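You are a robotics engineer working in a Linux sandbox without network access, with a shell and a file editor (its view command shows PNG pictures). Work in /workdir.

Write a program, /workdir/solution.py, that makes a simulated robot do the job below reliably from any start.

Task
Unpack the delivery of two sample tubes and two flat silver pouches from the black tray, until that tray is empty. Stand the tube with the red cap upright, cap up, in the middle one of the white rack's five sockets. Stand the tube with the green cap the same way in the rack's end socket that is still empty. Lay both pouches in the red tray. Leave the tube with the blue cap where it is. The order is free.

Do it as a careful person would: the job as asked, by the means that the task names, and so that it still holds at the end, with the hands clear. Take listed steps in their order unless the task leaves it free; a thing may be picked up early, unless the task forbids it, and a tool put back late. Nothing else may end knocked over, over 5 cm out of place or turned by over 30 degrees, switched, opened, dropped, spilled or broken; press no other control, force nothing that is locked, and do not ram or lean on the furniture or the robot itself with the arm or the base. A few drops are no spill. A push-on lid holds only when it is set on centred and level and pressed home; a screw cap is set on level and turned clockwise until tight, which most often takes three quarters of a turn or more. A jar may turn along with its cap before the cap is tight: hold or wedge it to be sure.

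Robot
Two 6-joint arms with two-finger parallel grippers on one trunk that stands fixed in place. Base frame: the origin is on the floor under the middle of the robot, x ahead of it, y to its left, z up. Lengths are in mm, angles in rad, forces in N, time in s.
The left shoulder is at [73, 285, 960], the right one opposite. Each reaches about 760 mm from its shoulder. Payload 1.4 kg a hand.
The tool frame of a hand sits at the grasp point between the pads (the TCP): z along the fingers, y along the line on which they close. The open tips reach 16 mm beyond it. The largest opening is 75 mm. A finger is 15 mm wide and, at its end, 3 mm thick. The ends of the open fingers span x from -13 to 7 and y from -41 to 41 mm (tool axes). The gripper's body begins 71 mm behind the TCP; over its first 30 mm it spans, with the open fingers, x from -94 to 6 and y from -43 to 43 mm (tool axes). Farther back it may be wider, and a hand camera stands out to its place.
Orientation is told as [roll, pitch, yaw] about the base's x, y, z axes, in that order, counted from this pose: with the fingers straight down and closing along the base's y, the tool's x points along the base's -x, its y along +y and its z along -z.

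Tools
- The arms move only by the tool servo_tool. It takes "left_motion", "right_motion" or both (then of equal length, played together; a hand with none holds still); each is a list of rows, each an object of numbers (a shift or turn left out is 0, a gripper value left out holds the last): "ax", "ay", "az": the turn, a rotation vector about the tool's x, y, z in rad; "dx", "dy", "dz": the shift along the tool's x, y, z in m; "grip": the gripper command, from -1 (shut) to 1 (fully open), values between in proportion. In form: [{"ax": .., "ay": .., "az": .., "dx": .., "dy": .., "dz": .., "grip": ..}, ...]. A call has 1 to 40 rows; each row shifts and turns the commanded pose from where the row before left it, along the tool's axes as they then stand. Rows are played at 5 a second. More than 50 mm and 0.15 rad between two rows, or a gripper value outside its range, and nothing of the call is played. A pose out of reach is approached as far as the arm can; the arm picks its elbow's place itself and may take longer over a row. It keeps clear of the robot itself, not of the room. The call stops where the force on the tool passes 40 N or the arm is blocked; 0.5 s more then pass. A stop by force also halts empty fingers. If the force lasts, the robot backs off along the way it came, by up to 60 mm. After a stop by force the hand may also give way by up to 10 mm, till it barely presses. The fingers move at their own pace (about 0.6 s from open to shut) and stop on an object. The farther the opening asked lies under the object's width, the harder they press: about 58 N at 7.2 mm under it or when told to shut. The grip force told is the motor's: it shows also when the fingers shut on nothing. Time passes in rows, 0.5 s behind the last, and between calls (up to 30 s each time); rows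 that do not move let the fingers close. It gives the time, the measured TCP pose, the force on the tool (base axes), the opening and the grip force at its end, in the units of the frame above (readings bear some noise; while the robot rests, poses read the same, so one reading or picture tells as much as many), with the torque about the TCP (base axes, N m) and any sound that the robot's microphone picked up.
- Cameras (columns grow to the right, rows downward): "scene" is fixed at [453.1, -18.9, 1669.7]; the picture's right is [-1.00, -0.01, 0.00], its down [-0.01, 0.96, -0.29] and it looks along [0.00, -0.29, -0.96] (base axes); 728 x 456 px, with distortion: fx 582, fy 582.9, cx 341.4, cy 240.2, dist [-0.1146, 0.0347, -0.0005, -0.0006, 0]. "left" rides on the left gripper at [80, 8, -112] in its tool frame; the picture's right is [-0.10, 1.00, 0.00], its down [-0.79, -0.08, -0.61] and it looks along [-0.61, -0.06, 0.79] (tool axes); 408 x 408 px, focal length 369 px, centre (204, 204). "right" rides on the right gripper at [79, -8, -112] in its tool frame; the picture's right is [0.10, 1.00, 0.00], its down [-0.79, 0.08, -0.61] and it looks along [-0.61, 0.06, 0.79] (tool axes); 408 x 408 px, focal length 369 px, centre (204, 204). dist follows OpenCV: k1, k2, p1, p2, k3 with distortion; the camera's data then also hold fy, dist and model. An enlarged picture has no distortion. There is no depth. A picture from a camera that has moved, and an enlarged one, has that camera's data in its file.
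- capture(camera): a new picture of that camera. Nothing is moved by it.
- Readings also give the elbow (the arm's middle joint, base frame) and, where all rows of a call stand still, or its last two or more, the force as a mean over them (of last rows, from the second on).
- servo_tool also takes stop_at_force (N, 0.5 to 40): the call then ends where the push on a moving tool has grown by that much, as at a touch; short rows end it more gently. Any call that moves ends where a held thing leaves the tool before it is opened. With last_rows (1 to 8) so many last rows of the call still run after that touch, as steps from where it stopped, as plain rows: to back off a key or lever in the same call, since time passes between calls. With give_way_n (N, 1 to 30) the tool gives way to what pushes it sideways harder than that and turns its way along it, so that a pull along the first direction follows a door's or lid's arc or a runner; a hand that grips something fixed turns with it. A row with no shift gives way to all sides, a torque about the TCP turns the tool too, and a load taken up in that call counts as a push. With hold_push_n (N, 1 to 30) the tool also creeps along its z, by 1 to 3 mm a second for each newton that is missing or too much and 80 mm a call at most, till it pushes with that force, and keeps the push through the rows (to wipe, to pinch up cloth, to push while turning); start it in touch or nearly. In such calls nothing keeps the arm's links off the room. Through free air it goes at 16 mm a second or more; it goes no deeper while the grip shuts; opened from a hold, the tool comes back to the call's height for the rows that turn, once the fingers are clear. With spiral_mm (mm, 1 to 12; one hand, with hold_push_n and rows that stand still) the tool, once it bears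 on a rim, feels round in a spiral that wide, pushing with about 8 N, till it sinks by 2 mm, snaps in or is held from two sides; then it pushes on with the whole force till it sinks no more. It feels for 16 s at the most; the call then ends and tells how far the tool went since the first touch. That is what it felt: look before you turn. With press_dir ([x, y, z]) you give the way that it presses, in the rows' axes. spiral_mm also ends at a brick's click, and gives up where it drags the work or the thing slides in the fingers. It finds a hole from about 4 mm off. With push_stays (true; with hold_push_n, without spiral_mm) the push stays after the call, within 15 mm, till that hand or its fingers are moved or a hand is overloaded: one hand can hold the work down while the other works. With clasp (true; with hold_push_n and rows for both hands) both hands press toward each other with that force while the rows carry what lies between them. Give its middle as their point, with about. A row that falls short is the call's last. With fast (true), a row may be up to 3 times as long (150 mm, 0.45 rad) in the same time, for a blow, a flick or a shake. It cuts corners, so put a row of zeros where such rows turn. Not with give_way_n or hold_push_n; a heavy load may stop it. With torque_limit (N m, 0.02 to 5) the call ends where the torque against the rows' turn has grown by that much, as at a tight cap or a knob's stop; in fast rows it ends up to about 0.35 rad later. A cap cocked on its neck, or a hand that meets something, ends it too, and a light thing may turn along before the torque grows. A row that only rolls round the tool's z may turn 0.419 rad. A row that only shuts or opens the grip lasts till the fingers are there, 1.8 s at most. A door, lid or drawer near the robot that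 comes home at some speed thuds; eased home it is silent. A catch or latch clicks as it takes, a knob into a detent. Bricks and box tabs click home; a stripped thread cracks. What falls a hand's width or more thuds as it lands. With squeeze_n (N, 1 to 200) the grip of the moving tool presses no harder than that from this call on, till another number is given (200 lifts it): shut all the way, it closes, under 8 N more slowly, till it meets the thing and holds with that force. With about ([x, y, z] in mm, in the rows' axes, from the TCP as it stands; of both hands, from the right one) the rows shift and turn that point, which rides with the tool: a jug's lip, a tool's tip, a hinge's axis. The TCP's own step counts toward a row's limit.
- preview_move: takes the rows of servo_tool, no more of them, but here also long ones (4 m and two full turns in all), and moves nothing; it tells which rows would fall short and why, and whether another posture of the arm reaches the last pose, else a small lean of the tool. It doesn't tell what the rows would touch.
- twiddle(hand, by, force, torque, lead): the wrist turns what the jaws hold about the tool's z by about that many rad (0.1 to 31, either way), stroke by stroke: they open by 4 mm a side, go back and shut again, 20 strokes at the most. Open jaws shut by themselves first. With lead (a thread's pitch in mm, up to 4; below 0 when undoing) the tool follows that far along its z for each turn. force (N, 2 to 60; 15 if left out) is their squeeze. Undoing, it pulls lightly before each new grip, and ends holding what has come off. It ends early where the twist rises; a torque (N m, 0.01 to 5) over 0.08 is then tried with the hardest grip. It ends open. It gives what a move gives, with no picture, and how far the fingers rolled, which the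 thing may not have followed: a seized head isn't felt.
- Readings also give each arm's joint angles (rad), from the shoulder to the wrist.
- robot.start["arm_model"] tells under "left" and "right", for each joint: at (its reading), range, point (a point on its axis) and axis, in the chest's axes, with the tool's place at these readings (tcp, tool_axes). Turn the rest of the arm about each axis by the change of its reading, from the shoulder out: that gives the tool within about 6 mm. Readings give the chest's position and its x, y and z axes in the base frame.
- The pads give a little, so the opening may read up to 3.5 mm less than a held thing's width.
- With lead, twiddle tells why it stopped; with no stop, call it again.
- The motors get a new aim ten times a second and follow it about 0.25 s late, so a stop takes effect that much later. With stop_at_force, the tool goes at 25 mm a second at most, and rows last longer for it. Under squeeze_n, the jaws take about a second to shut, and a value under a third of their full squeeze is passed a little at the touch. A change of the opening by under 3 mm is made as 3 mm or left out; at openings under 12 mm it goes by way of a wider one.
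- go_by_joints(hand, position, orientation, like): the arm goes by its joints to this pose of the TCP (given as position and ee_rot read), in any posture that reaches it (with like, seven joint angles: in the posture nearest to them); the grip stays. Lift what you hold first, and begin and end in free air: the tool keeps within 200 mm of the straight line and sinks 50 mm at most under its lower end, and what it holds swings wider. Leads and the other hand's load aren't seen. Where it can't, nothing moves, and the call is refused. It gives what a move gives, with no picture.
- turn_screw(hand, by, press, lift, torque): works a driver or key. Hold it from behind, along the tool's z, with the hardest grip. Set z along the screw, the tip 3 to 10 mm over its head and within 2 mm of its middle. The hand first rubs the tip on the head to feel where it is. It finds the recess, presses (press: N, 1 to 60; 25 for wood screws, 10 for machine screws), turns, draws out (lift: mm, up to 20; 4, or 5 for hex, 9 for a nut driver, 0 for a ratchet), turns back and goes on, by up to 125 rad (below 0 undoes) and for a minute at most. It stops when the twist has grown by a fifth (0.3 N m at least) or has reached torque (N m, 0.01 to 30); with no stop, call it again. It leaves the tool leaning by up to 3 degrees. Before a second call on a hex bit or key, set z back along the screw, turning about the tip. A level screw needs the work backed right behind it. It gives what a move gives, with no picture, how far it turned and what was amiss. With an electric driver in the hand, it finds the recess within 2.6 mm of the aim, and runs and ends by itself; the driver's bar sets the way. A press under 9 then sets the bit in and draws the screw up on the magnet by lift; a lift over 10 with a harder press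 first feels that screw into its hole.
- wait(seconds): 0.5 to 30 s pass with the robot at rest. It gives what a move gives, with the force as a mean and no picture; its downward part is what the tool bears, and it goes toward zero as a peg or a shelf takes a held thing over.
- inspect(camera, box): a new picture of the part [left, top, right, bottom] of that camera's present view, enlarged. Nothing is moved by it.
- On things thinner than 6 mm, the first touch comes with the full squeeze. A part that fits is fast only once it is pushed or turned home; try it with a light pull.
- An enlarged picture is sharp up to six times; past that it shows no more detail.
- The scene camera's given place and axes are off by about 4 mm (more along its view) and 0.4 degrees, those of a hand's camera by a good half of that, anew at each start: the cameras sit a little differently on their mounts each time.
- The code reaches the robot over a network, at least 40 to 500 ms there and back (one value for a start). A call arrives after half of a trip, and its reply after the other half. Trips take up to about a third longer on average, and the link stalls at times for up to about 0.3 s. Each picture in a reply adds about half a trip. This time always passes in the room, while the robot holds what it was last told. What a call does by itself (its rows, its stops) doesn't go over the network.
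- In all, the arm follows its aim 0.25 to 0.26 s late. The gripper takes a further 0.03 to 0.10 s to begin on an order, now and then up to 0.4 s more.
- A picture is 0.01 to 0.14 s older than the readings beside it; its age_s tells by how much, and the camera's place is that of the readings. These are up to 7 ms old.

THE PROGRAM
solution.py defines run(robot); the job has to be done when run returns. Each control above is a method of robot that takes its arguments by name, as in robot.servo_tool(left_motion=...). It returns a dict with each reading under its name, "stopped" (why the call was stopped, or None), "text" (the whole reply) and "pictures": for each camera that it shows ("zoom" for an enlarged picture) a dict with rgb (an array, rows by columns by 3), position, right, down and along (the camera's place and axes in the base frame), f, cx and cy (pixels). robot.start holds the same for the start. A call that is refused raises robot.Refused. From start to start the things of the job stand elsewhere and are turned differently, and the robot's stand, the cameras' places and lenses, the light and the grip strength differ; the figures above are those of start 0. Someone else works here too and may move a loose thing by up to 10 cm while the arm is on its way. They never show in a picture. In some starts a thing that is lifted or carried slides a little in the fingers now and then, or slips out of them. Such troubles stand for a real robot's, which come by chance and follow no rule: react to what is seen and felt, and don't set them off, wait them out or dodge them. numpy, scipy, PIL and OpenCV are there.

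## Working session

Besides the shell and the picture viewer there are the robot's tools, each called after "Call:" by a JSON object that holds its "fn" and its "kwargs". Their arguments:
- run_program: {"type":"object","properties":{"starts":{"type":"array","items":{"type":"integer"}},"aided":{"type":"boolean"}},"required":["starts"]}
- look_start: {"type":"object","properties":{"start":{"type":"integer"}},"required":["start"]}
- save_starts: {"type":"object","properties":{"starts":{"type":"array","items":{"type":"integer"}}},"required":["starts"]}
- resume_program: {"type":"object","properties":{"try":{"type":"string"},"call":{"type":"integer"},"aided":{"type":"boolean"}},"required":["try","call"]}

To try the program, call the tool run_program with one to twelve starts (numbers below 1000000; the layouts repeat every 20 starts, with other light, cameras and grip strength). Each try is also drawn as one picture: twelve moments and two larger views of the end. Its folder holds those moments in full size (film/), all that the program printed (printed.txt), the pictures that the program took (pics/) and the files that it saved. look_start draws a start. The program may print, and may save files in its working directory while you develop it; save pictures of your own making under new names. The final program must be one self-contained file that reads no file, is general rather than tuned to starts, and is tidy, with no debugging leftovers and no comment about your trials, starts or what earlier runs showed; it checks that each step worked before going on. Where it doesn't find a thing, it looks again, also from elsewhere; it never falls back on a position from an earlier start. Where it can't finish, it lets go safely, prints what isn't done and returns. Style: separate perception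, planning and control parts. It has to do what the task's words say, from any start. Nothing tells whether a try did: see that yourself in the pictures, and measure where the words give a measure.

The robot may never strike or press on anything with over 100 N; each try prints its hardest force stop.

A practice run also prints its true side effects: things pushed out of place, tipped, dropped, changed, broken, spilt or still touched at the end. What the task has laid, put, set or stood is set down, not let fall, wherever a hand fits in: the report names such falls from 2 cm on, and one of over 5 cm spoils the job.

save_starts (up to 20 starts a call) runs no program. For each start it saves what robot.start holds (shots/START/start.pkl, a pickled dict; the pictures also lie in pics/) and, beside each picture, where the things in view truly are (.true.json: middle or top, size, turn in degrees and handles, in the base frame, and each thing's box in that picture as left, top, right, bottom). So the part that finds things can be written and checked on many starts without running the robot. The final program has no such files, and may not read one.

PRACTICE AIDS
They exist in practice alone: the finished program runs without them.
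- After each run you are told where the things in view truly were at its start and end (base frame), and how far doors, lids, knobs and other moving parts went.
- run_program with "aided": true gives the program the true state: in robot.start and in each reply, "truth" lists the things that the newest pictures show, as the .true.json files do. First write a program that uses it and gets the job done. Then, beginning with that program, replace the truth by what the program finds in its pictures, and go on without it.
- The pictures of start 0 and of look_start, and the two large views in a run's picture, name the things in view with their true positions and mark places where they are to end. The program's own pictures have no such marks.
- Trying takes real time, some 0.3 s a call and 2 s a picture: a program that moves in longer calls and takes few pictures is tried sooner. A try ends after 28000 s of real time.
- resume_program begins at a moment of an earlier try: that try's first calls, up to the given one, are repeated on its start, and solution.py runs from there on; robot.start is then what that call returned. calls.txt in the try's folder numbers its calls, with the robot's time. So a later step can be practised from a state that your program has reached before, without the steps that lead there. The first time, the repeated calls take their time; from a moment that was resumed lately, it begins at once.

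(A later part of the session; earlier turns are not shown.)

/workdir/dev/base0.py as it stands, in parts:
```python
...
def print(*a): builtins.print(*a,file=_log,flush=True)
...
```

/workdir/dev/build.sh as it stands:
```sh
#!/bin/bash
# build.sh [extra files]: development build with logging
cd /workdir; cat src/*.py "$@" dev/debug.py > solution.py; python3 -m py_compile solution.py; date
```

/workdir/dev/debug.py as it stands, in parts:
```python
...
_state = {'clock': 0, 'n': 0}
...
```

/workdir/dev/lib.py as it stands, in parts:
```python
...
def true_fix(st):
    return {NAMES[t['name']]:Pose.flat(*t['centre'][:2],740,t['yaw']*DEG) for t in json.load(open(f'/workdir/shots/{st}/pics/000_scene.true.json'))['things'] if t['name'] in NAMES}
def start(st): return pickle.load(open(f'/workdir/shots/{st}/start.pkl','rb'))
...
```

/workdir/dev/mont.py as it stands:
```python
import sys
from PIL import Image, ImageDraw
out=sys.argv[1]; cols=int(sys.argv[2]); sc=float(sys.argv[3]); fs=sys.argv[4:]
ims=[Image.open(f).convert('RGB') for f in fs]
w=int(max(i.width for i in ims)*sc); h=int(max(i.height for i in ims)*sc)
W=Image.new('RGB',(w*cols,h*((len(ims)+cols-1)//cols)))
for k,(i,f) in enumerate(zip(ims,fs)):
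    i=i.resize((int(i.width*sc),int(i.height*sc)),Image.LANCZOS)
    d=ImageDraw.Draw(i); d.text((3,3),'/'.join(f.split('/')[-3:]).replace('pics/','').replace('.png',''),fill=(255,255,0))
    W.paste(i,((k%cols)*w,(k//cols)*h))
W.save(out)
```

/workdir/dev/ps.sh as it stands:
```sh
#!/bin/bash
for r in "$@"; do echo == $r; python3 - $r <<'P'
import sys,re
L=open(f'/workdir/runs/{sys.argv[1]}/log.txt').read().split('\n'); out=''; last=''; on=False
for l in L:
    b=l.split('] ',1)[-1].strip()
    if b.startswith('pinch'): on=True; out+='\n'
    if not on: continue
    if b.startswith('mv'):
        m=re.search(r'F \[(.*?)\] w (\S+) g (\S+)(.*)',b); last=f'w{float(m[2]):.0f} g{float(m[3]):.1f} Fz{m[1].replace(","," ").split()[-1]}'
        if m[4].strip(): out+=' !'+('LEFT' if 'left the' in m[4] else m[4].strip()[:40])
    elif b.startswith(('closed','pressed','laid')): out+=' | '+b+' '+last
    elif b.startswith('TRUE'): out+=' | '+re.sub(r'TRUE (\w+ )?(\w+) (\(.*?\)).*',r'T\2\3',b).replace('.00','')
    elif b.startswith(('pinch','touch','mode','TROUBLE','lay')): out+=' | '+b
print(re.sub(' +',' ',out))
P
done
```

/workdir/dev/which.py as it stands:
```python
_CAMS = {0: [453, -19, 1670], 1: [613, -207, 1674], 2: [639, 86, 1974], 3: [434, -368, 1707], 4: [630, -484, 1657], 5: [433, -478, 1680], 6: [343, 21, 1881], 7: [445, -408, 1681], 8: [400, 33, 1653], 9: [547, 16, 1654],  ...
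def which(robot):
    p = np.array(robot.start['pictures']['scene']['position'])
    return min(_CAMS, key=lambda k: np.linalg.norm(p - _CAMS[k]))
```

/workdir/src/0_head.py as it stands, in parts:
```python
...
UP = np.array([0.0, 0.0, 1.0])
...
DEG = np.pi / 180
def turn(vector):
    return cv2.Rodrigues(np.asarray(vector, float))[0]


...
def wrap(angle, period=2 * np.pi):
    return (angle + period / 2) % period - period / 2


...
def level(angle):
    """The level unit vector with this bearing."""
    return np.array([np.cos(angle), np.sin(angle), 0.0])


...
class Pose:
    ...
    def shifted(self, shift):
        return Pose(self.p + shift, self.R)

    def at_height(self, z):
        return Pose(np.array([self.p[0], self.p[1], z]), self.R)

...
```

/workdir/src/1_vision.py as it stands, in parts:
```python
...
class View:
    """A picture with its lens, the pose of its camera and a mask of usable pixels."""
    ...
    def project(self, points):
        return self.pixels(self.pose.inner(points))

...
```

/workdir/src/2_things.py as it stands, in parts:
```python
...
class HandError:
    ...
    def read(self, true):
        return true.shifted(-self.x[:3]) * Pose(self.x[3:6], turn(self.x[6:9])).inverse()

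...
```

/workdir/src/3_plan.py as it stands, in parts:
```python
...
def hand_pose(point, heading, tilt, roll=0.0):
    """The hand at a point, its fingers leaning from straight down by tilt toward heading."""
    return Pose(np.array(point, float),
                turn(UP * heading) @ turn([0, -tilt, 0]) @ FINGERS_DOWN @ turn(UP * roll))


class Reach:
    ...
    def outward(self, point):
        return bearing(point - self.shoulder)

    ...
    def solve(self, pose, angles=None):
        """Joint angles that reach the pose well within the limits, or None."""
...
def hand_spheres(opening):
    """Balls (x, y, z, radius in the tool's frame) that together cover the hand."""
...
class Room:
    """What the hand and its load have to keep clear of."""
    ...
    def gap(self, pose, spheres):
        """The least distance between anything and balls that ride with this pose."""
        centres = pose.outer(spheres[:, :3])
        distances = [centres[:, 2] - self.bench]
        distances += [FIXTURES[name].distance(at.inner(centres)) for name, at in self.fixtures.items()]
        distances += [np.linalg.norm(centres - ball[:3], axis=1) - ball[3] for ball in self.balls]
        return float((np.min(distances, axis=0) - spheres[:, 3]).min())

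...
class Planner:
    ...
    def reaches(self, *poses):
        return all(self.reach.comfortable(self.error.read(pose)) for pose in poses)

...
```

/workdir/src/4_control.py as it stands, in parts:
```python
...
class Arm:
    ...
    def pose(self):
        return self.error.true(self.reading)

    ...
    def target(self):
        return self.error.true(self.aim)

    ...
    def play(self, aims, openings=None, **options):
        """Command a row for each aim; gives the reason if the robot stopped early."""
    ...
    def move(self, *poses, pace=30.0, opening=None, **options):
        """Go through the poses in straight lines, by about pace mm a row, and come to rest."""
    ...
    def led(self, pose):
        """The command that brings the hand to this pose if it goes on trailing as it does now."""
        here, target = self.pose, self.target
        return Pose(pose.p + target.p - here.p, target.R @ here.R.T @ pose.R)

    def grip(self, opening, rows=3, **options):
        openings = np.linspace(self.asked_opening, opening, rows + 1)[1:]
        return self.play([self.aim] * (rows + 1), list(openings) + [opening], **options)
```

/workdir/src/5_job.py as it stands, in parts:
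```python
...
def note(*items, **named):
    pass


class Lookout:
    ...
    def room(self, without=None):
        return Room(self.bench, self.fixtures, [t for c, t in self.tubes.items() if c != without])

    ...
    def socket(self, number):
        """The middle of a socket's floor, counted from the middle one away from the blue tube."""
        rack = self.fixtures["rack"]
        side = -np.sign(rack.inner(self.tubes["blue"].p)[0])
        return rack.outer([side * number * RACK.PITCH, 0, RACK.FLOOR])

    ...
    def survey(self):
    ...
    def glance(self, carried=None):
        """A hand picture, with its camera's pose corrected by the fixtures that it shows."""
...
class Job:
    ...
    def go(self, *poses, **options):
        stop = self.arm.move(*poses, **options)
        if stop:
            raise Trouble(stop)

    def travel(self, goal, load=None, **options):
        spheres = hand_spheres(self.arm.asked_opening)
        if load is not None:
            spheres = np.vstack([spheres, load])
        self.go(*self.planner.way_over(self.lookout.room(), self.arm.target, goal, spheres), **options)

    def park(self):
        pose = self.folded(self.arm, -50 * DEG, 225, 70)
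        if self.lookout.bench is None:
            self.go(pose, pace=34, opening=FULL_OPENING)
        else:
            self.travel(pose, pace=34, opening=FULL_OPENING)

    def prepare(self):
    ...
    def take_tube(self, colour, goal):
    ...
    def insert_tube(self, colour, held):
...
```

View /tmp/m.png

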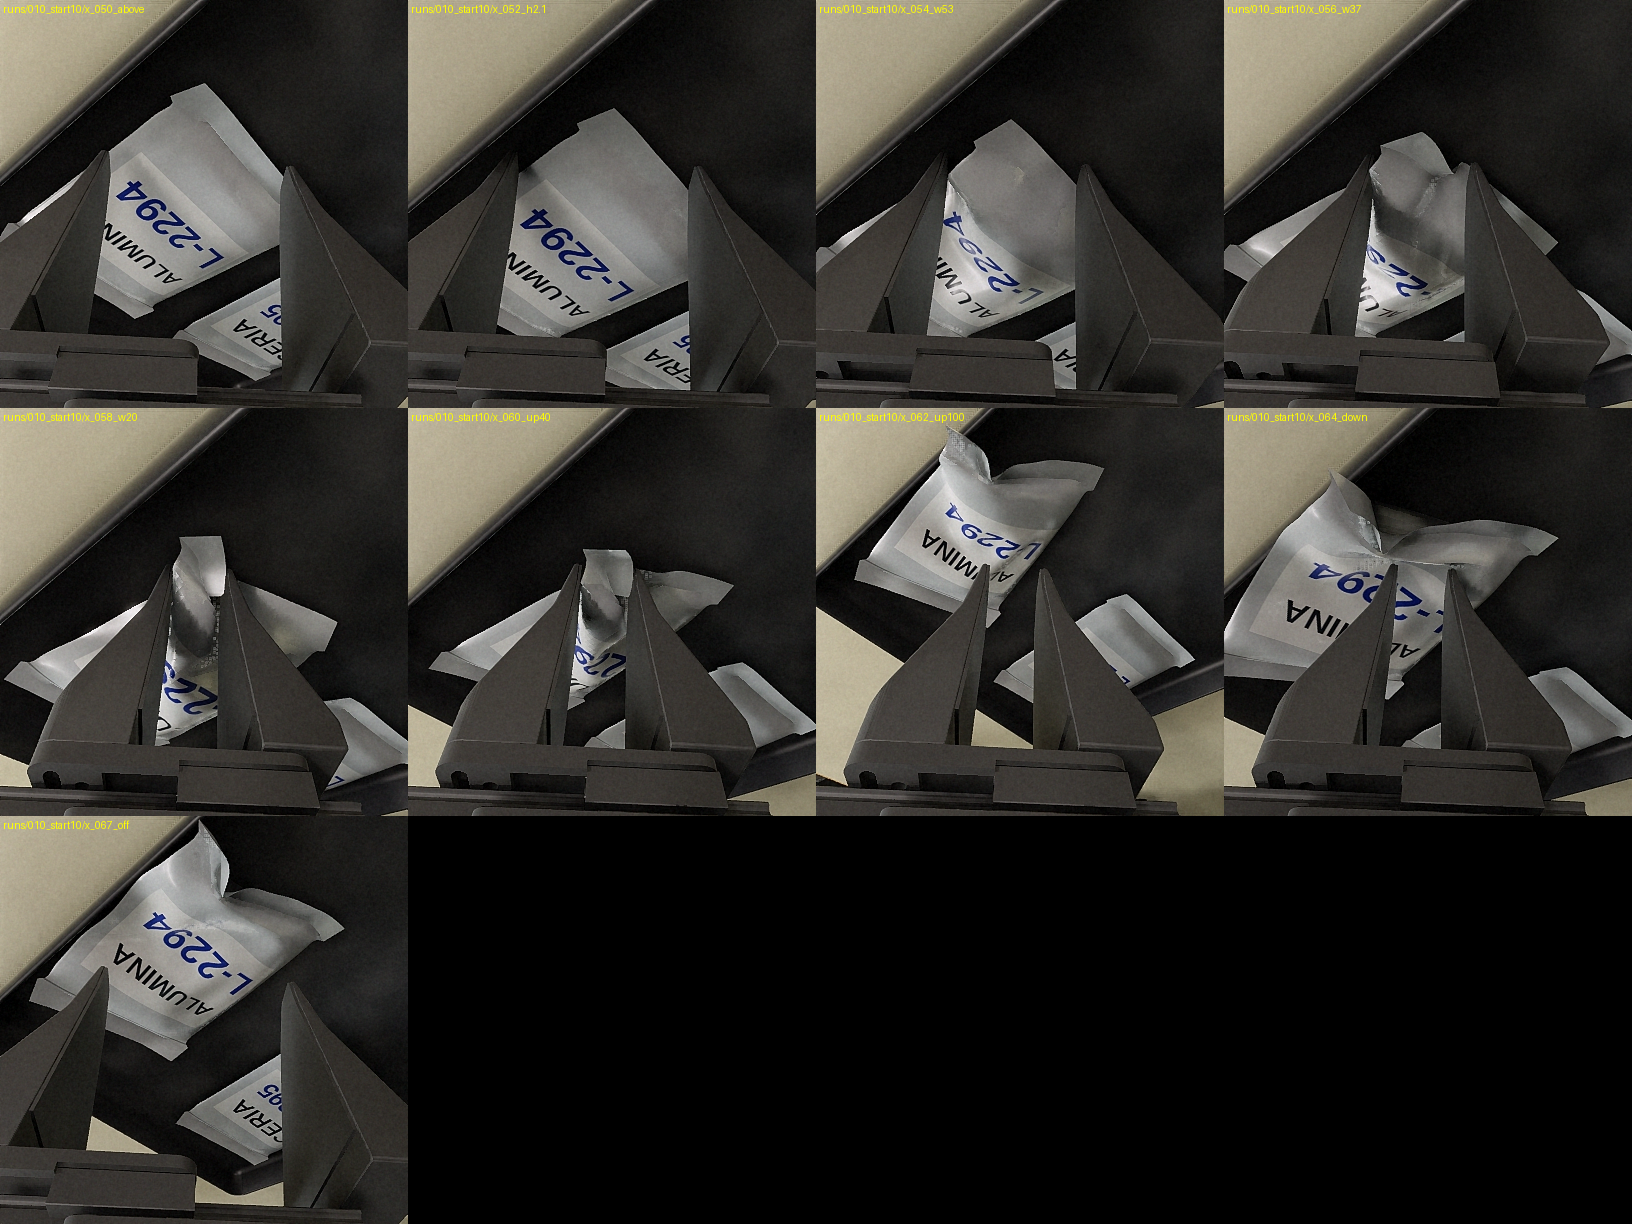

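```bash
cd /workdir && python3 -c "import mujoco" 2>&1 | tail -1; cat > dev/p3.py <<'E'
P = {}
def tubes(job):
    for colour, number in job.SOCKETS.items():
        job.insert_tube(colour, job.take_tube(colour, job.lookout.socket(number)))
def snap(job, tag):
    r = job.robot.capture(camera='right')
    cv2.imwrite(f'x_{_state["n"]:03d}_{tag}.png', np.asarray(r['pictures']['right']['rgb'])[:, :, ::-1])
def orient(closing, theta, pitch, sign):
    """closing: bearing from outer finger to inner; theta: lean toward closing; sign: tool y = sign*closing; pitch: lean away from camera."""
    heading = closing - sign * np.pi / 2
    return turn(level(closing + np.pi / 2) * -theta) @ hand_pose(np.zeros(3), heading, pitch).R
def tip_pose(point, R, w, sign):
    """outer finger's inner tip edge at point (xy), lowest corner at point z"""
    tip = np.array([-3, -sign * w / 2, 16.])
    corners = np.array([[x, -sign * (w / 2 + t), 16.] for x in (-8, 2) for t in (0, 3)])
    p = point - R @ tip
    p[2] = point[2] - (corners @ R.T)[:, 2].min()
    return Pose(p, R)
def pick(job, closing, theta, point, w):
    best = None
    for sign in (1, -1):
        for pitch in sorted(np.arange(-46, 47, 2), key=abs):
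            R = orient(closing, theta, pitch * DEG, sign); h = tip_pose(point, R, w, sign)
            if job.planner.reaches(h, h.shifted(UP * 70)):
                q = job.arm.reach.solve(job.arm.error.read(h))
                cost = abs(pitch) + 10 * abs(q[5])
                if best is None or cost < best[0]: best = (cost, R, sign, pitch)
                break
    return best
def touch(job, pose_at):
    arm = job.arm
    job.travel(pose_at(60), opening=arm.asked_opening); job.lookout.glance()
    job.go(pose_at(40), pose_at(8), pace=12); job.go(arm.led(pose_at(-8)), pace=4)
    dz = arm.pose.p[2] - pose_at(0).p[2]; note('touch', dz=dz)
    job.go(pose_at(40), pace=15)
    return dz
def act(job, pose, w=None, **kw):
    for _ in range(5):
        s = job.arm.move(pose, opening=w, **kw)
        if not s or 'left the' not in s: return s
def close(job, pose_of_w, w0, w1, rows, **kw):
    arm = job.arm
    for _ in range(5):
        ws = np.linspace(w0, w1, rows + 1)[1:]
        s = arm.play([arm.error.read(pose_of_w(w)) for w in list(ws) + [w1]], list(ws) + [w1], **kw)
        if not s: return
        w0 = max(arm.opening, w1)
MODES = {
 0: [('centre', 'short', 75), ('scoop', 'short', 45, 30, 55)],
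 1: [('centre', 'short', 75), ('edge', 'short', 8, 45)],
 2: [('centre', 'long', 75), ('scoop', 'long', 42, 30, 45)],
 3: [('edge', 'short', 8, 45), ('centre', 'short', 75)],
 5: [('edge', 'short', 14, 28), ('centre', 'long', 75)],
 6: [('centre', 'long', 32), ('edge', 'short', 5, 70)],
}
def run(robot):
    st = which(robot)
    job = Job(robot); job.prepare(); arm, lk = job.arm, job.lookout
    tubes(job)
    for k, (pouch, _, _) in enumerate(sorted(lk.pouches, key=lambda p: p[0].p[0])):
        mode = MODES[st][k]
        note('pinch', mode)
        along = -abs(wrap(pouch.yaw - np.pi / 2, np.pi) * 0 + 1) * 0 + (-np.pi / 2 + wrap(pouch.yaw + np.pi / 2, np.pi))
        floor = np.r_[pouch.p[:2], lk.bench + 4]
        if mode[0] == 'centre':
            closing = along + (np.pi / 2 if mode[1] == 'short' else 0); theta = 0; w0 = mode[2]
            point = floor - level(closing) * w0 / 2
        else:
            closing = along + (0 if mode[1] == 'short' else np.pi / 2); theta = mode[2] * DEG; w0 = mode[3]
            point = floor - level(closing) * ((69 if mode[1] == 'short' else 49.5) + 6)
        best = pick(job, closing, theta, point, w0)
        if best is None: note('mode unreachable'); continue
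        _, R, sign, pitch = best; note('mode', sign=sign, pitch=pitch)
        at = lambda h, w=w0, adv=0: tip_pose(point + UP * h + level(closing) * adv, R, w, sign)
        job.go(arm.target.at_height(max(arm.target.p[2], lk.bench + 130)), opening=w0)
        point[2] += touch(job, (lambda h: at(h).shifted([0, 100, 0])) if mode[0] == 'centre' else at)
        job.go(at(45), at(16), pace=12); snap(job, 'above')
        height = lambda: arm.pose.p - at(0).p
        if mode[0] == 'centre':
            base = arm.led(at(-6)); act(job, base, pace=4); note('pressed', height()); snap(job, 'press')
            pose_of_w = lambda w: base
        elif mode[0] == 'edge':
            base = arm.led(at(-6)); act(job, base, pace=4); note('pressed', height()); snap(job, 'press')
            pose_of_w = lambda w: base.shifted(UP * (at(0, w).p[2] - at(0).p[2]))
        else:
            base = arm.led(at(-1)); act(job, base, pace=4); note('pressed', height())
            base = base.shifted(level(closing) * mode[4]); act(job, base, pace=4); note('pressed', height()); snap(job, 'pushed')
            pose_of_w = lambda w: base.shifted(at(0, w).p - at(0).p)
        wm = (w0 + 12) / 2
        close(job, pose_of_w, w0, wm, 5, squeeze_n=200); note('closed', height()); snap(job, f'w{wm:.0f}')
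        close(job, pose_of_w, wm, 12, 5); note('closed', height()); snap(job, 'w12')
        close(job, pose_of_w, 12, 3.5, 1); note('closed', height()); snap(job, 'w4')
        top = arm.target.shifted(UP * 60)
        act(job, top, pace=8); act(job, top.shifted(UP * 70 - level(arm.reach.outward(top.p)) * 50), pace=12); note('closed', height()); snap(job, 'up')
        r = robot.inspect(camera='scene', box=[int(v) for v in np.r_[View(robot.start['pictures']['scene']).project(floor + UP * 60) - 80, View(robot.start['pictures']['scene']).project(floor + UP * 60) + 80].clip(0, [728, 456, 728, 456])])
        act(job, top.shifted(UP * -30), pace=12); act(job, top.shifted(UP * -52), pace=8)
        arm.grip(w0, rows=6); act(job, top.shifted(UP * 20), pace=15); snap(job, 'off')
    job.park(); job.lookout.survey()
E
cat > /tmp/t.py <<'E'
exec(open('/workdir/dev/lib.py').read()); exec(open('/workdir/dev/p3.py').read().split('def run(')[0])
for st in MODES:
    class R_: start=start(st)
    job=Job(R_); b=true_fix(st)['black tray'].p
    for k,mode in enumerate(MODES[st]):
        floor=b+[(-65,65)[k],-50,4]; along=(-90,-84)[k]*DEG
        if mode[0]=='centre':
            closing = along + (np.pi / 2 if mode[1] == 'short' else 0); theta = 0; w0 = mode[2]; point = floor - level(closing) * w0 / 2
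        else:
            closing = along + (0 if mode[1] == 'short' else np.pi / 2); theta = mode[2] * DEG; w0 = mode[3]; point = floor - level(closing) * ((69 if mode[1] == 'short' else 49.5) + 6)
        be=pick(job,closing,theta,point,w0)
        f=true_fix(st); room=Room(740,f,[Pose(f['rack'].p+[d,0,5]) for d in(-80,0,80)])
        if be:
            h=tip_pose(point,be[1],w0,be[2]); print(st,b,mode,be[2:],h.axis, room.gap(h,hand_spheres(w0)[4:]))
        else: print(st,b,mode,None)
E
python3 /tmp/t.py
```

```text
0 [ 540. -500.  740.] ('centre', 'short', 75) (1, np.int64(2)) [ 0.   -0.03 -1.  ] 11.16535988879889
0 [ 540. -500.  740.] ('scoop', 'short', 45, 30, 55) (-1, np.int64(10)) [ 0.25 -0.67 -0.7 ] 7.766509405831698
1 [ 540. -450.  740.] ('centre', 'short', 75) (1, np.int64(0)) [ 0.  0. -1.] 11.0
1 [ 540. -450.  740.] ('edge', 'short', 8, 45) (-1, np.int64(20)) [ 0.35 -0.09 -0.93] 11.79084518691468
2 [ 490. -500.  740.] ('centre', 'long', 75) (-1, np.int64(0)) [ 0.  0. -1.] 11.0
2 [ 490. -500.  740.] ('scoop', 'long', 42, 30, 45) (1, np.int64(0)) [ 0.67  0.07 -0.74] 7.8163029885197375
3 [ 540. -500.  740.] ('edge', 'short', 8, 45) (-1, np.int64(0)) [ 0.   -0.14 -0.99] 10.993194132083659
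3 [ 540. -500.  740.] ('centre', 'short', 75) None
5 [ 490. -500.  740.] ('edge', 'short', 14, 28) (-1, np.int64(0)) [ 0.   -0.24 -0.97] 10.796357789739545
5 [ 490. -500.  740.] ('centre', 'long', 75) (-1, np.int64(24)) [ 0.4   0.04 -0.91] 11.736865080017992
6 [ 490. -550.  740.] ('centre', 'long', 32) (-1, np.int64(2)) [ 0.03  0.   -1.  ] 11.16535988879889
6 [ 490. -550.  740.] ('edge', 'short', 5, 70) (-1, np.int64(20)) [ 0.35 -0.05 -0.94] 11.832501109798613
```

```bash
cd /workdir && python3 -c "import mujoco; print(mujoco.__version__)"; sed -i "s/ 3: \[('edge', 'short', 8, 45), ('centre', 'short', 75)\]/ 3: [('edge', 'short', 8, 45), ('scoop', 'long', 35, 30, 45)]/" dev/p3.py && dev/build.sh dev/which.py dev/p3.py
```

```text
3.10.0
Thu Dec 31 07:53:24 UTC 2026
```

Call:
{"fn": "run_program", "kwargs": {"starts": [0,1,2,3,5,6], "aided": true}}

```text
start 0: the program crashed; ended at 109 s after 70 calls; force stops 0; side effects: none; picture: runs/011_start0/film.png
truly, at the start (base frame, mm): suspension tube middle [600.0, -410.0, 786.0], turned 0.0 degrees; tube rack third socket top [540.0, -300.0, 745.0], turned 0.0 degrees; suspension tube middle [480.0, -410.0, 786.0], turned 0.0 degrees; tube rack fifth socket top [620.0, -300.0, 745.0], turned 0.0 degrees; sample pouch middle [475.0, -550.0, 750.0]; tested tray middle [508.0, -150.0, 755.0], turned 94.0 degrees; sample pouch middle [605.0, -550.0, 750.0]; particle sizer power switch middle [485.0, 60.0, 820.0], turned to 7.0 degrees (shut -7.0, open 7.0); suspension tube middle [460.0, -300.0, 787.0], turned 0.0 degrees; waste hose middle [405.0, 66.0, 641.0]; tube rack middle [540.0, -300.0, 760.0], turned 0.0 degrees; accessory tray middle [540.0, -500.0, 754.0], turned 0.0 degrees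; supply hose middle [382.0, 175.0, 609.0]
truly, at the end (base frame, mm): suspension tube middle [540.0, -300.0, 787.0], turned 12.0 degrees; tube rack third socket top [540.0, -300.0, 745.0], turned 0.0 degrees; suspension tube middle [620.0, -298.0, 787.0], turned 16.0 degrees; tube rack fifth socket top [620.0, -300.0, 745.0], turned 0.0 degrees; sample pouch middle [484.0, -553.0, 755.0]; tested tray middle [508.0, -150.0, 755.0], turned 94.0 degrees; sample pouch middle [605.0, -550.0, 750.0]; accessory tray middle [540.0, -500.0, 754.0], turned 0.0 degrees; suspension tube middle [460.0, -300.0, 787.0], turned 0.0 degrees; tube rack middle [540.0, -300.0, 760.0], turned 0.0 degrees; computer mouse middle [620.0, -780.0, 759.0], turned -70.0 degrees; particle sizer power switch middle [485.0, 60.0, 820.0], turned to 7.0 degrees (shut -7.0, open 7.0); waste hose middle [405.0, 66.0, 641.0]
truly, parts that move: particle sizer power switch turns from -7 (shut) to 7 (open) degrees: 7 at the start, 7 to 7 on the way, 7 at the end
Traceback (most recent call last):
  File "solution.py", line 1509, in run
    _run(_Spy(robot))
    ~~~~^^^^^^^^^^^^^
  File "solution.py", line 1438, in run
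    point[2] += touch(job, (lambda h: at(h).shifted([0, 100, 0])) if mode[0] == 'centre' else at)
                ~~~~~^^^^^^^^^^^^^^^^^^^^^^^^^^^^^^^^^^^^^^^^^^^^^^^^^^^^^^^^^^^^^^^^^^^^^^^^^^^^
  File "solution.py", line 1394, in touch
    job.travel(pose_at(60), opening=arm.asked_opening); job.lookout.glance()
    ~~~~~~~~~~^^^^^^^^^^^^^^^^^^^^^^^^^^^^^^^^^^^^^^^^
  File "solution.py", line 1161, in travel
    self.go(*self.planner.way_over(self.lookout.room(), self.arm.target, goal, spheres), **options)
    ~~~~~~~^^^^^^^^^^^^^^^^^^^^^^^^^^^^^^^^^^^^^^^^^^^^^^^^^^^^^^^^^^^^^^^^^^^^^^^^^^^^^^^^^^^^^^^^
  File "solution.py", line 1155, in go
    raise Trouble(stop)
<run_path>.Trouble: out of reach

start 1: the program ran to its end; ended at 196 s after 112 calls; force stops 0; side effects: none; picture: runs/011_start1/film.png
truly, at the start (base frame, mm): suspension tube middle [600.0, -360.0, 786.0], turned 0.0 degrees; tube rack third socket top [540.0, -250.0, 745.0], turned 0.0 degrees; suspension tube middle [480.0, -360.0, 786.0], turned 0.0 degrees; tube rack fifth socket top [620.0, -250.0, 745.0], turned 0.0 degrees; sample pouch middle [475.0, -500.0, 750.0]; tested tray middle [543.0, -127.0, 755.0], turned 5.0 degrees; sample pouch middle [605.0, -500.0, 750.0]; suspension tube middle [460.0, -250.0, 787.0], turned 0.0 degrees; accessory tray middle [540.0, -450.0, 754.0], turned 0.0 degrees; particle sizer power switch middle [485.0, 110.0, 820.0], turned to 7.0 degrees (shut -7.0, open 7.0); tube rack middle [540.0, -250.0, 760.0], turned 0.0 degrees; waste hose middle [405.0, 116.0, 641.0]; supply hose middle [382.0, 225.0, 609.0]; computer mouse middle [620.0, -730.0, 759.0], turned -70.0 degrees; particle sizer bath lid middle [521.0, 238.0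, 1197.0], turned to -0.0 degrees (shut 0.0, open 95.0)
truly, at the end (base frame, mm): suspension tube middle [543.0, -249.0, 787.0], turned 12.0 degrees; suspension tube middle [621.0, -250.0, 787.0], turned 13.0 degrees; sample pouch middle [433.0, -500.0, 773.0]; tested tray middle [543.0, -127.0, 755.0], turned 5.0 degrees; sample pouch middle [545.0, -445.0, 761.0]; particle sizer power switch middle [485.0, 110.0, 820.0], turned to 7.0 degrees (shut -7.0, open 7.0); suspension tube middle [460.0, -250.0, 787.0], turned 0.0 degrees; accessory tray middle [542.0, -453.0, 754.0], turned 0.0 degrees; waste hose middle [405.0, 116.0, 641.0]; particle sizer bath lid middle [521.0, 238.0, 1197.0], turned to -0.0 degrees (shut 0.0, open 95.0)
truly, parts that move: particle sizer power switch turns from -7 (shut) to 7 (open) degrees: 7 at the start, 7 to 7 on the way, 7 at the end; particle sizer bath lid turns from 0 (shut) to 95 (open) degrees: -0 at the start, -0 to -0 on the way, -0 at the end; hot plate heat dial turns from 0 (shut) to 180 (open) degrees: 0 at the start, 0 to 0 on the way, 0 at the end

start 2: the program crashed; ended at 62 s after 42 calls; force stops 0; side effects: tube green is still touched; picture: runs/011_start2/film.png
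truly, at the start (base frame, mm): suspension tube middle [550.0, -410.0, 786.0], turned 0.0 degrees; tube rack third socket top [490.0, -300.0, 745.0], turned 0.0 degrees; suspension tube middle [430.0, -410.0, 786.0], turned 0.0 degrees; tube rack fifth socket top [570.0, -300.0, 745.0], turned 0.0 degrees; sample pouch middle [425.0, -550.0, 750.0]; tested tray middle [520.0, -143.0, 755.0], turned -10.0 degrees; sample pouch middle [555.0, -550.0, 750.0]; particle sizer power switch middle [435.0, 60.0, 820.0], turned to 7.0 degrees (shut -7.0, open 7.0); suspension tube middle [410.0, -300.0, 787.0], turned 0.0 degrees; waste hose middle [355.0, 66.0, 641.0]; accessory tray middle [490.0, -500.0, 754.0], turned 0.0 degrees; tube rack middle [490.0, -300.0, 760.0], turned 0.0 degrees; supply hose middle [332.0, 175.0, 609.0]; particle sizer bath lid middle [471.0, 188.0, 1197.0], turned to -0.0 degrees (shut 0.0, open 95.0)
truly, at the end (base frame, mm): tube rack third socket top [490.0, -300.0, 745.0], turned 0.0 degrees; suspension tube middle [571.0, -300.0, 851.0], turned 20.0 degrees; tube rack fifth socket top [570.0, -300.0, 745.0], turned 0.0 degrees; sample pouch middle [425.0, -550.0, 750.0]; tested tray middle [520.0, -143.0, 755.0], turned -10.0 degrees; sample pouch middle [555.0, -550.0, 750.0]; tube rack middle [490.0, -300.0, 760.0], turned 0.0 degrees; suspension tube middle [410.0, -300.0, 787.0], turned 0.0 degrees; accessory tray middle [490.0, -500.0, 754.0], turned 0.0 degrees; particle sizer power switch middle [435.0, 60.0, 820.0], turned to 7.0 degrees (shut -7.0, open 7.0); particle sizer bath lid middle [471.0, 188.0, 1197.0], turned to -0.0 degrees (shut 0.0, open 95.0); waste hose middle [355.0, 66.0, 641.0]; supply hose middle [332.0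, 175.0, 609.0]
truly, parts that move: particle sizer power switch turns from -7 (shut) to 7 (open) degrees: 7 at the start, 7 to 7 on the way, 7 at the end; particle sizer bath lid turns from 0 (shut) to 95 (open) degrees: -0 at the start, -0 to -0 on the way, -0 at the end
Traceback (most recent call last):
  File "solution.py", line 1509, in run
    _run(_Spy(robot))
    ~~~~^^^^^^^^^^^^^
  File "solution.py", line 1421, in run
    tubes(job)
    ~~~~~^^^^^
  File "solution.py", line 1366, in tubes
    job.insert_tube(colour, job.take_tube(colour, job.lookout.socket(number)))
    ~~~~~~~~~~~~~~~^^^^^^^^^^^^^^^^^^^^^^^^^^^^^^^^^^^^^^^^^^^^^^^^^^^^^^^^^^^
  File "solution.py", line 1259, in insert_tube
    raise Trouble("the tube won't go into its socket")
<run_path>.Trouble: the tube won't go into its socket

start 3: the program ran to its end; ended at 162 s after 102 calls; force stops 0; side effects: none; picture: runs/011_start3/film.png
truly, at the start (base frame, mm): suspension tube middle [600.0, -410.0, 786.0], turned 0.0 degrees; tube rack third socket top [540.0, -300.0, 745.0], turned 0.0 degrees; suspension tube middle [480.0, -410.0, 786.0], turned 0.0 degrees; tube rack fifth socket top [620.0, -300.0, 745.0], turned 0.0 degrees; sample pouch middle [475.0, -550.0, 750.0]; tested tray middle [484.0, -137.0, 755.0], turned 174.0 degrees; sample pouch middle [605.0, -550.0, 750.0]; particle sizer drain key middle [402.0, 105.0, 925.0], slid to -0.0 (shut 0.0, open 3.0); particle sizer power switch middle [485.0, 60.0, 820.0], turned to 7.0 degrees (shut -7.0, open 7.0); suspension tube middle [460.0, -300.0, 787.0], turned 0.0 degrees; tube rack middle [540.0, -300.0, 760.0], turned 0.0 degrees; waste hose middle [405.0, 66.0, 641.0]; accessory tray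 middle [540.0, -500.0, 754.0], turned 0.0 degrees; supply hose middle [382.0, 175.0, 609.0]
truly, at the end (base frame, mm): suspension tube middle [544.0, -299.0, 787.0], turned 14.0 degrees; suspension tube middle [623.0, -301.0, 787.0], turned 15.0 degrees; tube rack fifth socket top [621.0, -300.0, 745.0], turned 0.0 degrees; sample pouch middle [476.0, -546.0, 754.0]; tested tray middle [484.0, -137.0, 755.0], turned 174.0 degrees; sample pouch middle [572.0, -549.0, 774.0]; particle sizer drain key middle [402.0, 105.0, 925.0], slid to -0.0 (shut 0.0, open 3.0); suspension tube middle [461.0, -300.0, 787.0], turned 0.0 degrees; particle sizer power switch middle [485.0, 60.0, 820.0], turned to 7.0 degrees (shut -7.0, open 7.0); accessory tray middle [547.0, -502.0, 754.0], turned 1.0 degrees; tube rack middle [541.0, -300.0, 760.0], turned 0.0 degrees; waste hose middle [405.0, 66.0, 641.0]
truly, parts that move: particle sizer drain key slides from 0 (shut) to 3 (open) mm: -0 at the start, -0 to -0 on the way, -0 at the end; particle sizer power switch turns from -7 (shut) to 7 (open) degrees: 7 at the start, 7 to 7 on the way, 7 at the end; hot plate heat dial turns from 0 (shut) to 180 (open) degrees: 0 at the start, 0 to 0 on the way, 0 at the end

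start 5: the program ran to its end; ended at 136 s after 96 calls; force stops 0; side effects: none; picture: runs/011_start5/film.png
truly, at the start (base frame, mm): suspension tube middle [550.0, -410.0, 786.0], turned 0.0 degrees; tube rack third socket top [490.0, -300.0, 745.0], turned 0.0 degrees; suspension tube middle [430.0, -410.0, 786.0], turned 0.0 degrees; tube rack fifth socket top [570.0, -300.0, 745.0], turned 0.0 degrees; sample pouch middle [425.0, -550.0, 750.0]; tested tray middle [487.0, -155.0, 755.0], turned -163.0 degrees; sample pouch middle [555.0, -550.0, 750.0]; particle sizer drain key middle [352.0, 105.0, 925.0], slid to -0.0 (shut 0.0, open 3.0); particle sizer power switch middle [435.0, 60.0, 820.0], turned to 7.0 degrees (shut -7.0, open 7.0); suspension tube middle [410.0, -300.0, 787.0], turned 0.0 degrees; accessory tray middle [490.0, -500.0, 754.0], turned 0.0 degrees; tube rack middle [490.0, -300.0, 760.0], turned 0.0 degrees; waste hose middle [355.0, 66.0, 641.0]; supply hose middle [332.0, 175.0, 609.0]
truly, at the end (base frame, mm): suspension tube middle [491.0, -301.0, 787.0], turned 15.0 degrees; tube rack third socket top [490.0, -300.0, 745.0], turned 0.0 degrees; suspension tube middle [573.0, -300.0, 787.0], turned 15.0 degrees; tube rack fifth socket top [570.0, -300.0, 745.0], turned 0.0 degrees; sample pouch middle [425.0, -551.0, 749.0]; tested tray middle [487.0, -155.0, 755.0], turned -163.0 degrees; sample pouch middle [556.0, -552.0, 760.0]; particle sizer drain key middle [352.0, 105.0, 925.0], slid to -0.0 (shut 0.0, open 3.0); particle sizer power switch middle [435.0, 60.0, 820.0], turned to 7.0 degrees (shut -7.0, open 7.0); suspension tube middle [410.0, -300.0, 787.0], turned 0.0 degrees; accessory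 tray middle [490.0, -500.0, 754.0], turned 0.0 degrees; tube rack middle [490.0, -300.0, 760.0], turned 0.0 degrees; waste hose middle [355.0, 66.0, 641.0]; supply hose middle [332.0, 175.0, 609.0]
truly, parts that move: particle sizer drain key slides from 0 (shut) to 3 (open) mm: -0 at the start, -0 to -0 on the way, -0 at the end; particle sizer power switch turns from -7 (shut) to 7 (open) degrees: 7 at the start, 7 to 7 on the way, 7 at the end

start 6: the program ran to its end; ended at 149 s after 95 calls; force stops 0; side effects: none; picture: runs/011_start6/film.png
truly, at the start (base frame, mm): suspension tube middle [550.0, -460.0, 786.0], turned 0.0 degrees; tube rack third socket top [490.0, -350.0, 745.0], turned 0.0 degrees; suspension tube middle [430.0, -460.0, 786.0], turned 0.0 degrees; tube rack fifth socket top [570.0, -350.0, 745.0], turned 0.0 degrees; sample pouch middle [425.0, -600.0, 750.0]; tested tray middle [461.0, -185.0, 755.0], turned -178.0 degrees; sample pouch middle [555.0, -600.0, 750.0]; particle sizer cell door middle [369.0, 372.0, 962.0], turned to -0.0 degrees (shut 0.0, open 100.0); suspension tube middle [410.0, -350.0, 787.0], turned 0.0 degrees; particle sizer run key middle [352.0, 96.0, 925.0], slid to -0.0 (shut 0.0, open 3.0); tube rack middle [490.0, -350.0, 760.0], turned 0.0 degrees; particle sizer bath lid middle [471.0, 138.0, 1197.0], turned to -0.0 degrees (shut 0.0, open 95.0); particle sizer drain key middle [352.0, 55.0, 925.0], slid to -0.0 (shut 0.0, open 3.0); accessory tray middle [490.0, -550.0, 754.0], turned 0.0 degrees; particle sizer power switch middle [435.0, 10.0, 820.0], turned to 7.0 degrees (shut -7.0, open 7.0)
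truly, at the end (base frame, mm): suspension tube middle [491.0, -350.0, 787.0], turned 11.0 degrees; tube rack third socket top [490.0, -350.0, 745.0], turned 0.0 degrees; suspension tube middle [571.0, -350.0, 787.0], turned 13.0 degrees; tube rack fifth socket top [570.0, -350.0, 745.0], turned 0.0 degrees; sample pouch middle [426.0, -589.0, 750.0]; tested tray middle [461.0, -185.0, 755.0], turned -178.0 degrees; sample pouch middle [523.0, -551.0, 775.0]; particle sizer cell door middle [369.0, 372.0, 962.0], turned to -0.0 degrees (shut 0.0, open 100.0); particle sizer run key middle [352.0, 96.0, 925.0], slid to -0.0 (shut 0.0, open 3.0); suspension tube middle [410.0, -350.0, 787.0], turned 0.0 degrees; particle sizer bath lid middle [471.0, 138.0, 1197.0], turned to -0.0 degrees (shut 0.0, open 95.0); particle sizer drain key middle [352.0, 55.0, 925.0], slid to -0.0 (shut 0.0, open 3.0); accessory tray middle [491.0, -551.0, 754.0], turned 0.0 degrees; tube rack middle [490.0, -350.0, 760.0], turned 0.0 degrees; particle sizer power switch middle [435.0, 10.0, 820.0], turned to 7.0 degrees (shut -7.0, open 7.0)
truly, parts that move: particle sizer cell door turns from 0 (shut) to 100 (open) degrees: -0 at the start, -0 to -0 on the way, -0 at the end; particle sizer run key slides from 0 (shut) to 3 (open) mm: -0 at the start, -0 to -0 on the way, -0 at the end; particle sizer bath lid turns from 0 (shut) to 95 (open) degrees: -0 at the start, -0 to -0 on the way, -0 at the end; particle sizer drain key slides from 0 (shut) to 3 (open) mm: -0 at the start, -0 to -0 on the way, -0 at the end; particle sizer power switch turns from -7 (shut) to 7 (open) degrees: 7 at the start, 7 to 7 on the way, 7 at the end
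```

```bash
cd /workdir && dev/ps.sh 011_start0 011_start1 011_start3 011_start5 011_start6; grep -a -E "high|over|  in|held|TRUE" runs/011_start2/log.txt | cut -c1-170 | head -40; python3 dev/mont.py /tmp/m.png 7 0.62 runs/011_start1/x_* runs/011_start3/x_* 
```

```text
== 011_start0

 | pinch (centre, short, 75) | mode sign=1 pitch=2 | touch dz=3.34 | pressed [0.8 0.7 3. ] w75 g0.1 Fz4.8 | closed [3.4 1.1 3.1] w42 g0.9 Fz4.3 | Tpouch(478, -549, 755) | closed [5.7 0.8 4.1] w16 g37.6 Fz6.4 | closed [5.9 0.8 4.3] w16 g35.9 Fz4.7 | closed [-44.1 27.1 108.2] w7 g30.6 Fz-0.9 | Tpouch(427, -525, 850) | Tpouch(484, -553, 755)
 | pinch (scoop, short, 45, 30, 55) | mode sign=-1 pitch=10 !out of reach
== 011_start1

 | pinch (centre, short, 75) | mode sign=1 pitch=0 | touch dz=4.84 | pressed [ 1.8 -0.8 3.8] w75 g0.3 Fz4.4 | closed [1.4 0.3 3.4] w43 g0.1 Fz5. | Tpouch(478, -500, 754) | closed [5.2 1.8 4.7] w16 g41.5 Fz7.1 | Tpouch(482, -500, 757) | closed [6. 1.1 4.8] w16 g38.3 Fz6.1 !LEFT | closed [-44.7 20.3 112.1] w4 g4.2 Fz-1.9 | Tpouch(434, -486, 849) | Tpouch(433, -499, 773)
 | pinch (edge, short, 8, 45) | mode sign=-1 pitch=22 | touch dz=3.49 | pressed [0.38, -0.3, 0.01] w44 g0.2 Fz4.6 | closed [ 3. -0.2 -1.3] w26 g0.1 Fz4.6 | closed [ 5.4 -2.4 -1.9] w13 g0.0 Fz3.6 | Tpouch(609, -495, 755) | Ttray(543, -453, 754) | closed [ 6.1 -2.1 -2.6] w3 g1.7 Fz3.4 | closed [-50.3 12.2 104. ] w3 g0.1 Fz-0.7 | Tpouch(549, -450, 762) | Tpouch(545, -445, 761)
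== 011_start3

 | pinch (edge, short, 8, 45) | mode sign=-1 pitch=0 | touch dz=-0.59 | pressed [0.81, 0.79, 0.4] w45 g0.1 Fz3.7 | closed [ 1. 0.4 -0.8] w27 g0.2 Fz4.7 | Tpouch(473, -544, 751) | closed [ 1.6 -2.2 -1.2] w11 g3.1 Fz5.1 | Tpouch(473, -541, 752) | Ttray(540, -504, 754) !LEFT | closed [ 3.2 -5. -1.1] w4 g1.6 Fz6. | closed [-48.1 18.1 106.6] w3 g0.1 Fz0.3 | Tpouch(462, -534, 754) | Tpouch(470, -546, 754)
 | pinch (scoop, long, 35, 30, 45) | mode sign=1 pitch=0 | touch dz=-4.50 | pressed [0.95, 0.73, 0.2] w30 g0.0 Fz2.9 | pressed [43.7 3. 0.5] w30 g0.0 Fz1.7 | Tpouch(476, -546, 754) | Tpouch(615, -549, 753) | Ttray(547, -503, 754) | closed [45.4 2.6 -1.4] w21 g0.0 Fz0.6 | closed [42.7 2.8 -4.7] w12 g0.0 Fz1.2 | closed [40.4 3.2 -7.2] w4 g5.0 Fz0.1 | closed [-12.7 26.9 105.5] w4 g5.2 Fz-1.4 | Tpouch(540, -529, 840) | Tpouch(573, -549, 774)
== 011_start5

 | pinch (edge, short, 14, 28) | mode sign=-1 pitch=0 | touch dz=-2.16 | pressed [0.17, 0.84, -0.19] w28 g0.1 Fz4.1 | closed [ 0.4 1. -1.2] w21 g0.0 Fz5.2 | closed [ 1.1 1.3 -2. ] w12 g0.0 Fz5.2 | closed [ 2.2 0.5 -2.9] w3 g0.6 Fz4.2 | closed [-47.4 20.1 112.2] w3 g0.1 Fz-0.5
 | pinch (centre, long, 75) | mode sign=-1 pitch=22 | touch dz=0.88 | pressed [ 2.6 -0.9 2.3] w75 g0.1 Fz5.3 | Tpouch(558, -552, 749) | closed [ 5.9 -1.6 1.1] w44 g0.3 Fz3.4 | Tpouch(562, -551, 756) !LEFT | closed [ 8.1 -3.2 1.7] w11 g6.9 Fz4.4 | Tpouch(565, -548, 757) | closed [ 8.1 -3.2 1.4] w7 g32.7 Fz4.7 | closed [-47.1 24.7 104.7] w6 g28.6 Fz0.3 | Tpouch(507, -520, 846) | Tpouch(556, -552, 760)
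== 011_start6

 | pinch (centre, long, 32) | mode sign=-1 pitch=4 | touch dz=3.54 | pressed [-0.6 0.1 4.1] w32 g0.1 Fz5.7 | closed [-0.6 -1.9 3.7] w22 g0.1 Fz4.8 | Tpouch(425, -605, 750) | closed [ 0.6 -2.9 3.5] w12 g0.6 Fz5.8 | closed [ 0.8 -3.5 3.8] w4 g2.8 Fz5.2 !LEFT | closed [-40.7 32.2 112.2] w4 g0.0 Fz-0.6 | Tpouch(426, -590, 750)
 | pinch (edge, short, 5, 70) | mode sign=-1 pitch=24 | touch dz=-0.28 | pressed [ 5.7 -0.2 0. ] w70 g0.0 Fz3.8 | Tpouch(555, -597, 750) | closed [ 6.1 -4.4 -1.9] w40 g0.1 Fz2.5 | Tpouch(554, -596, 753) | closed [ 5.8 -3.1 -3.2] w13 g2.2 Fz1. | closed [ 5.6 -3.6 -3.2] w4 g16.1 Fz2.3 | Tpouch(556, -599, 753) | closed [-47.2 25.5 101.9] w4 g6.1 Fz-0.6 | Tpouch(497, -555, 823) | Tpouch(525, -553, 774)
[23s #12]       TRUE suspension tube (431.00, -407.00, 787.00) size (22.00, 22.00, 85.00) yaw 4.00 tilt 2 (744.00, 830.00)
[23s #12] held held=<[22.3  1.9 70.3] yaw162.9 z[-16.    1.6 -55. ]>
[27s #15]       TRUE suspension tube (532.00, -332.00, 847.00) size (22.00, 22.00, 85.00) yaw 19.00 tilt 1 (804.00, 889.00)
[27s #15] held held=<[22.3  1.9 70.3] yaw162.9 z[-16.    1.6 -55. ]>
[30s #17]       TRUE suspension tube (571.00, -301.00, 836.00) size (22.00, 22.00, 85.00) yaw 20.00 tilt 0 (793.00, 879.00)
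[30s #17] held held=<[22.3  1.9 70.3] yaw162.9 z[-16.    1.6 -55. ]>
[30s #17] high [ 0.9 -0.8 13.5]
[32s #18] over [-1.9  0.1  2.6]
[34s #20]       TRUE suspension tube (572.00, -300.00, 856.00) size (22.00, 22.00, 85.00) yaw 20.00 tilt 1 (814.00, 899.00)
[34s #20] held held=<[22.3  1.9 70.3] yaw162.9 z[-16.    1.6 -55. ]>
[36s #22] held held=<[22.3  1.9 70.3] yaw162.9 z[-16.    1.6 -55. ]>
[36s #22] high [ 0.  -0.1 11.6]
[38s #23] over [ 2.2 -0.4  7.7]
[40s #25]       TRUE suspension tube (569.00, -300.00, 853.00) size (22.00, 22.00, 85.00) yaw 20.00 tilt 0 (811.00, 896.00)
[40s #25] held held=<[25.7  2.4 69.5] yaw162.7 z[-18.4   1.7 -54.2]>
[42s #27]       TRUE suspension tube (570.00, -299.00, 825.00) size (22.00, 22.00, 85.00) yaw 20.00 tilt 2 (782.00, 868.00)
[42s #27] held held=<[25.7  2.4 69.5] yaw162.7 z[-18.4   1.7 -54.2]>
[42s #27] high [-1.7  0.9  2.8]
[43s #28] over [-1.8  0.8 -2.9]
[47s #31]       TRUE suspension tube (569.00, -299.00, 845.00) size (22.00, 22.00, 85.00) yaw 20.00 tilt 2 (803.00, 888.00)
[47s #31] held held=<[25.7  2.4 69.5] yaw162.7 z[-18.4   1.7 -54.2]>
[49s #33]       TRUE suspension tube (573.00, -300.00, 834.00) size (22.00, 22.00, 85.00) yaw 20.00 tilt 3 (791.00, 877.00)
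[49s #33] held held=<[25.7  2.4 69.5] yaw162.7 z[-18.4   1.7 -54.2]>
[49s #33] high [ 1.4  0.6 10.6]
[50s #34] over [-0.4  0.1  5.5]
[54s #37] held held=<[25.7  2.4 69.5] yaw162.7 z[-18.4   1.7 -54.2]>
[56s #39] held held=<[25.7  2.4 69.5] yaw162.7 z[-18.4   1.7 -54.2]>
[56s #39] high [0.  0.8 9.5]
[58s #40] over [-0.8 -0.5  5.1]
```

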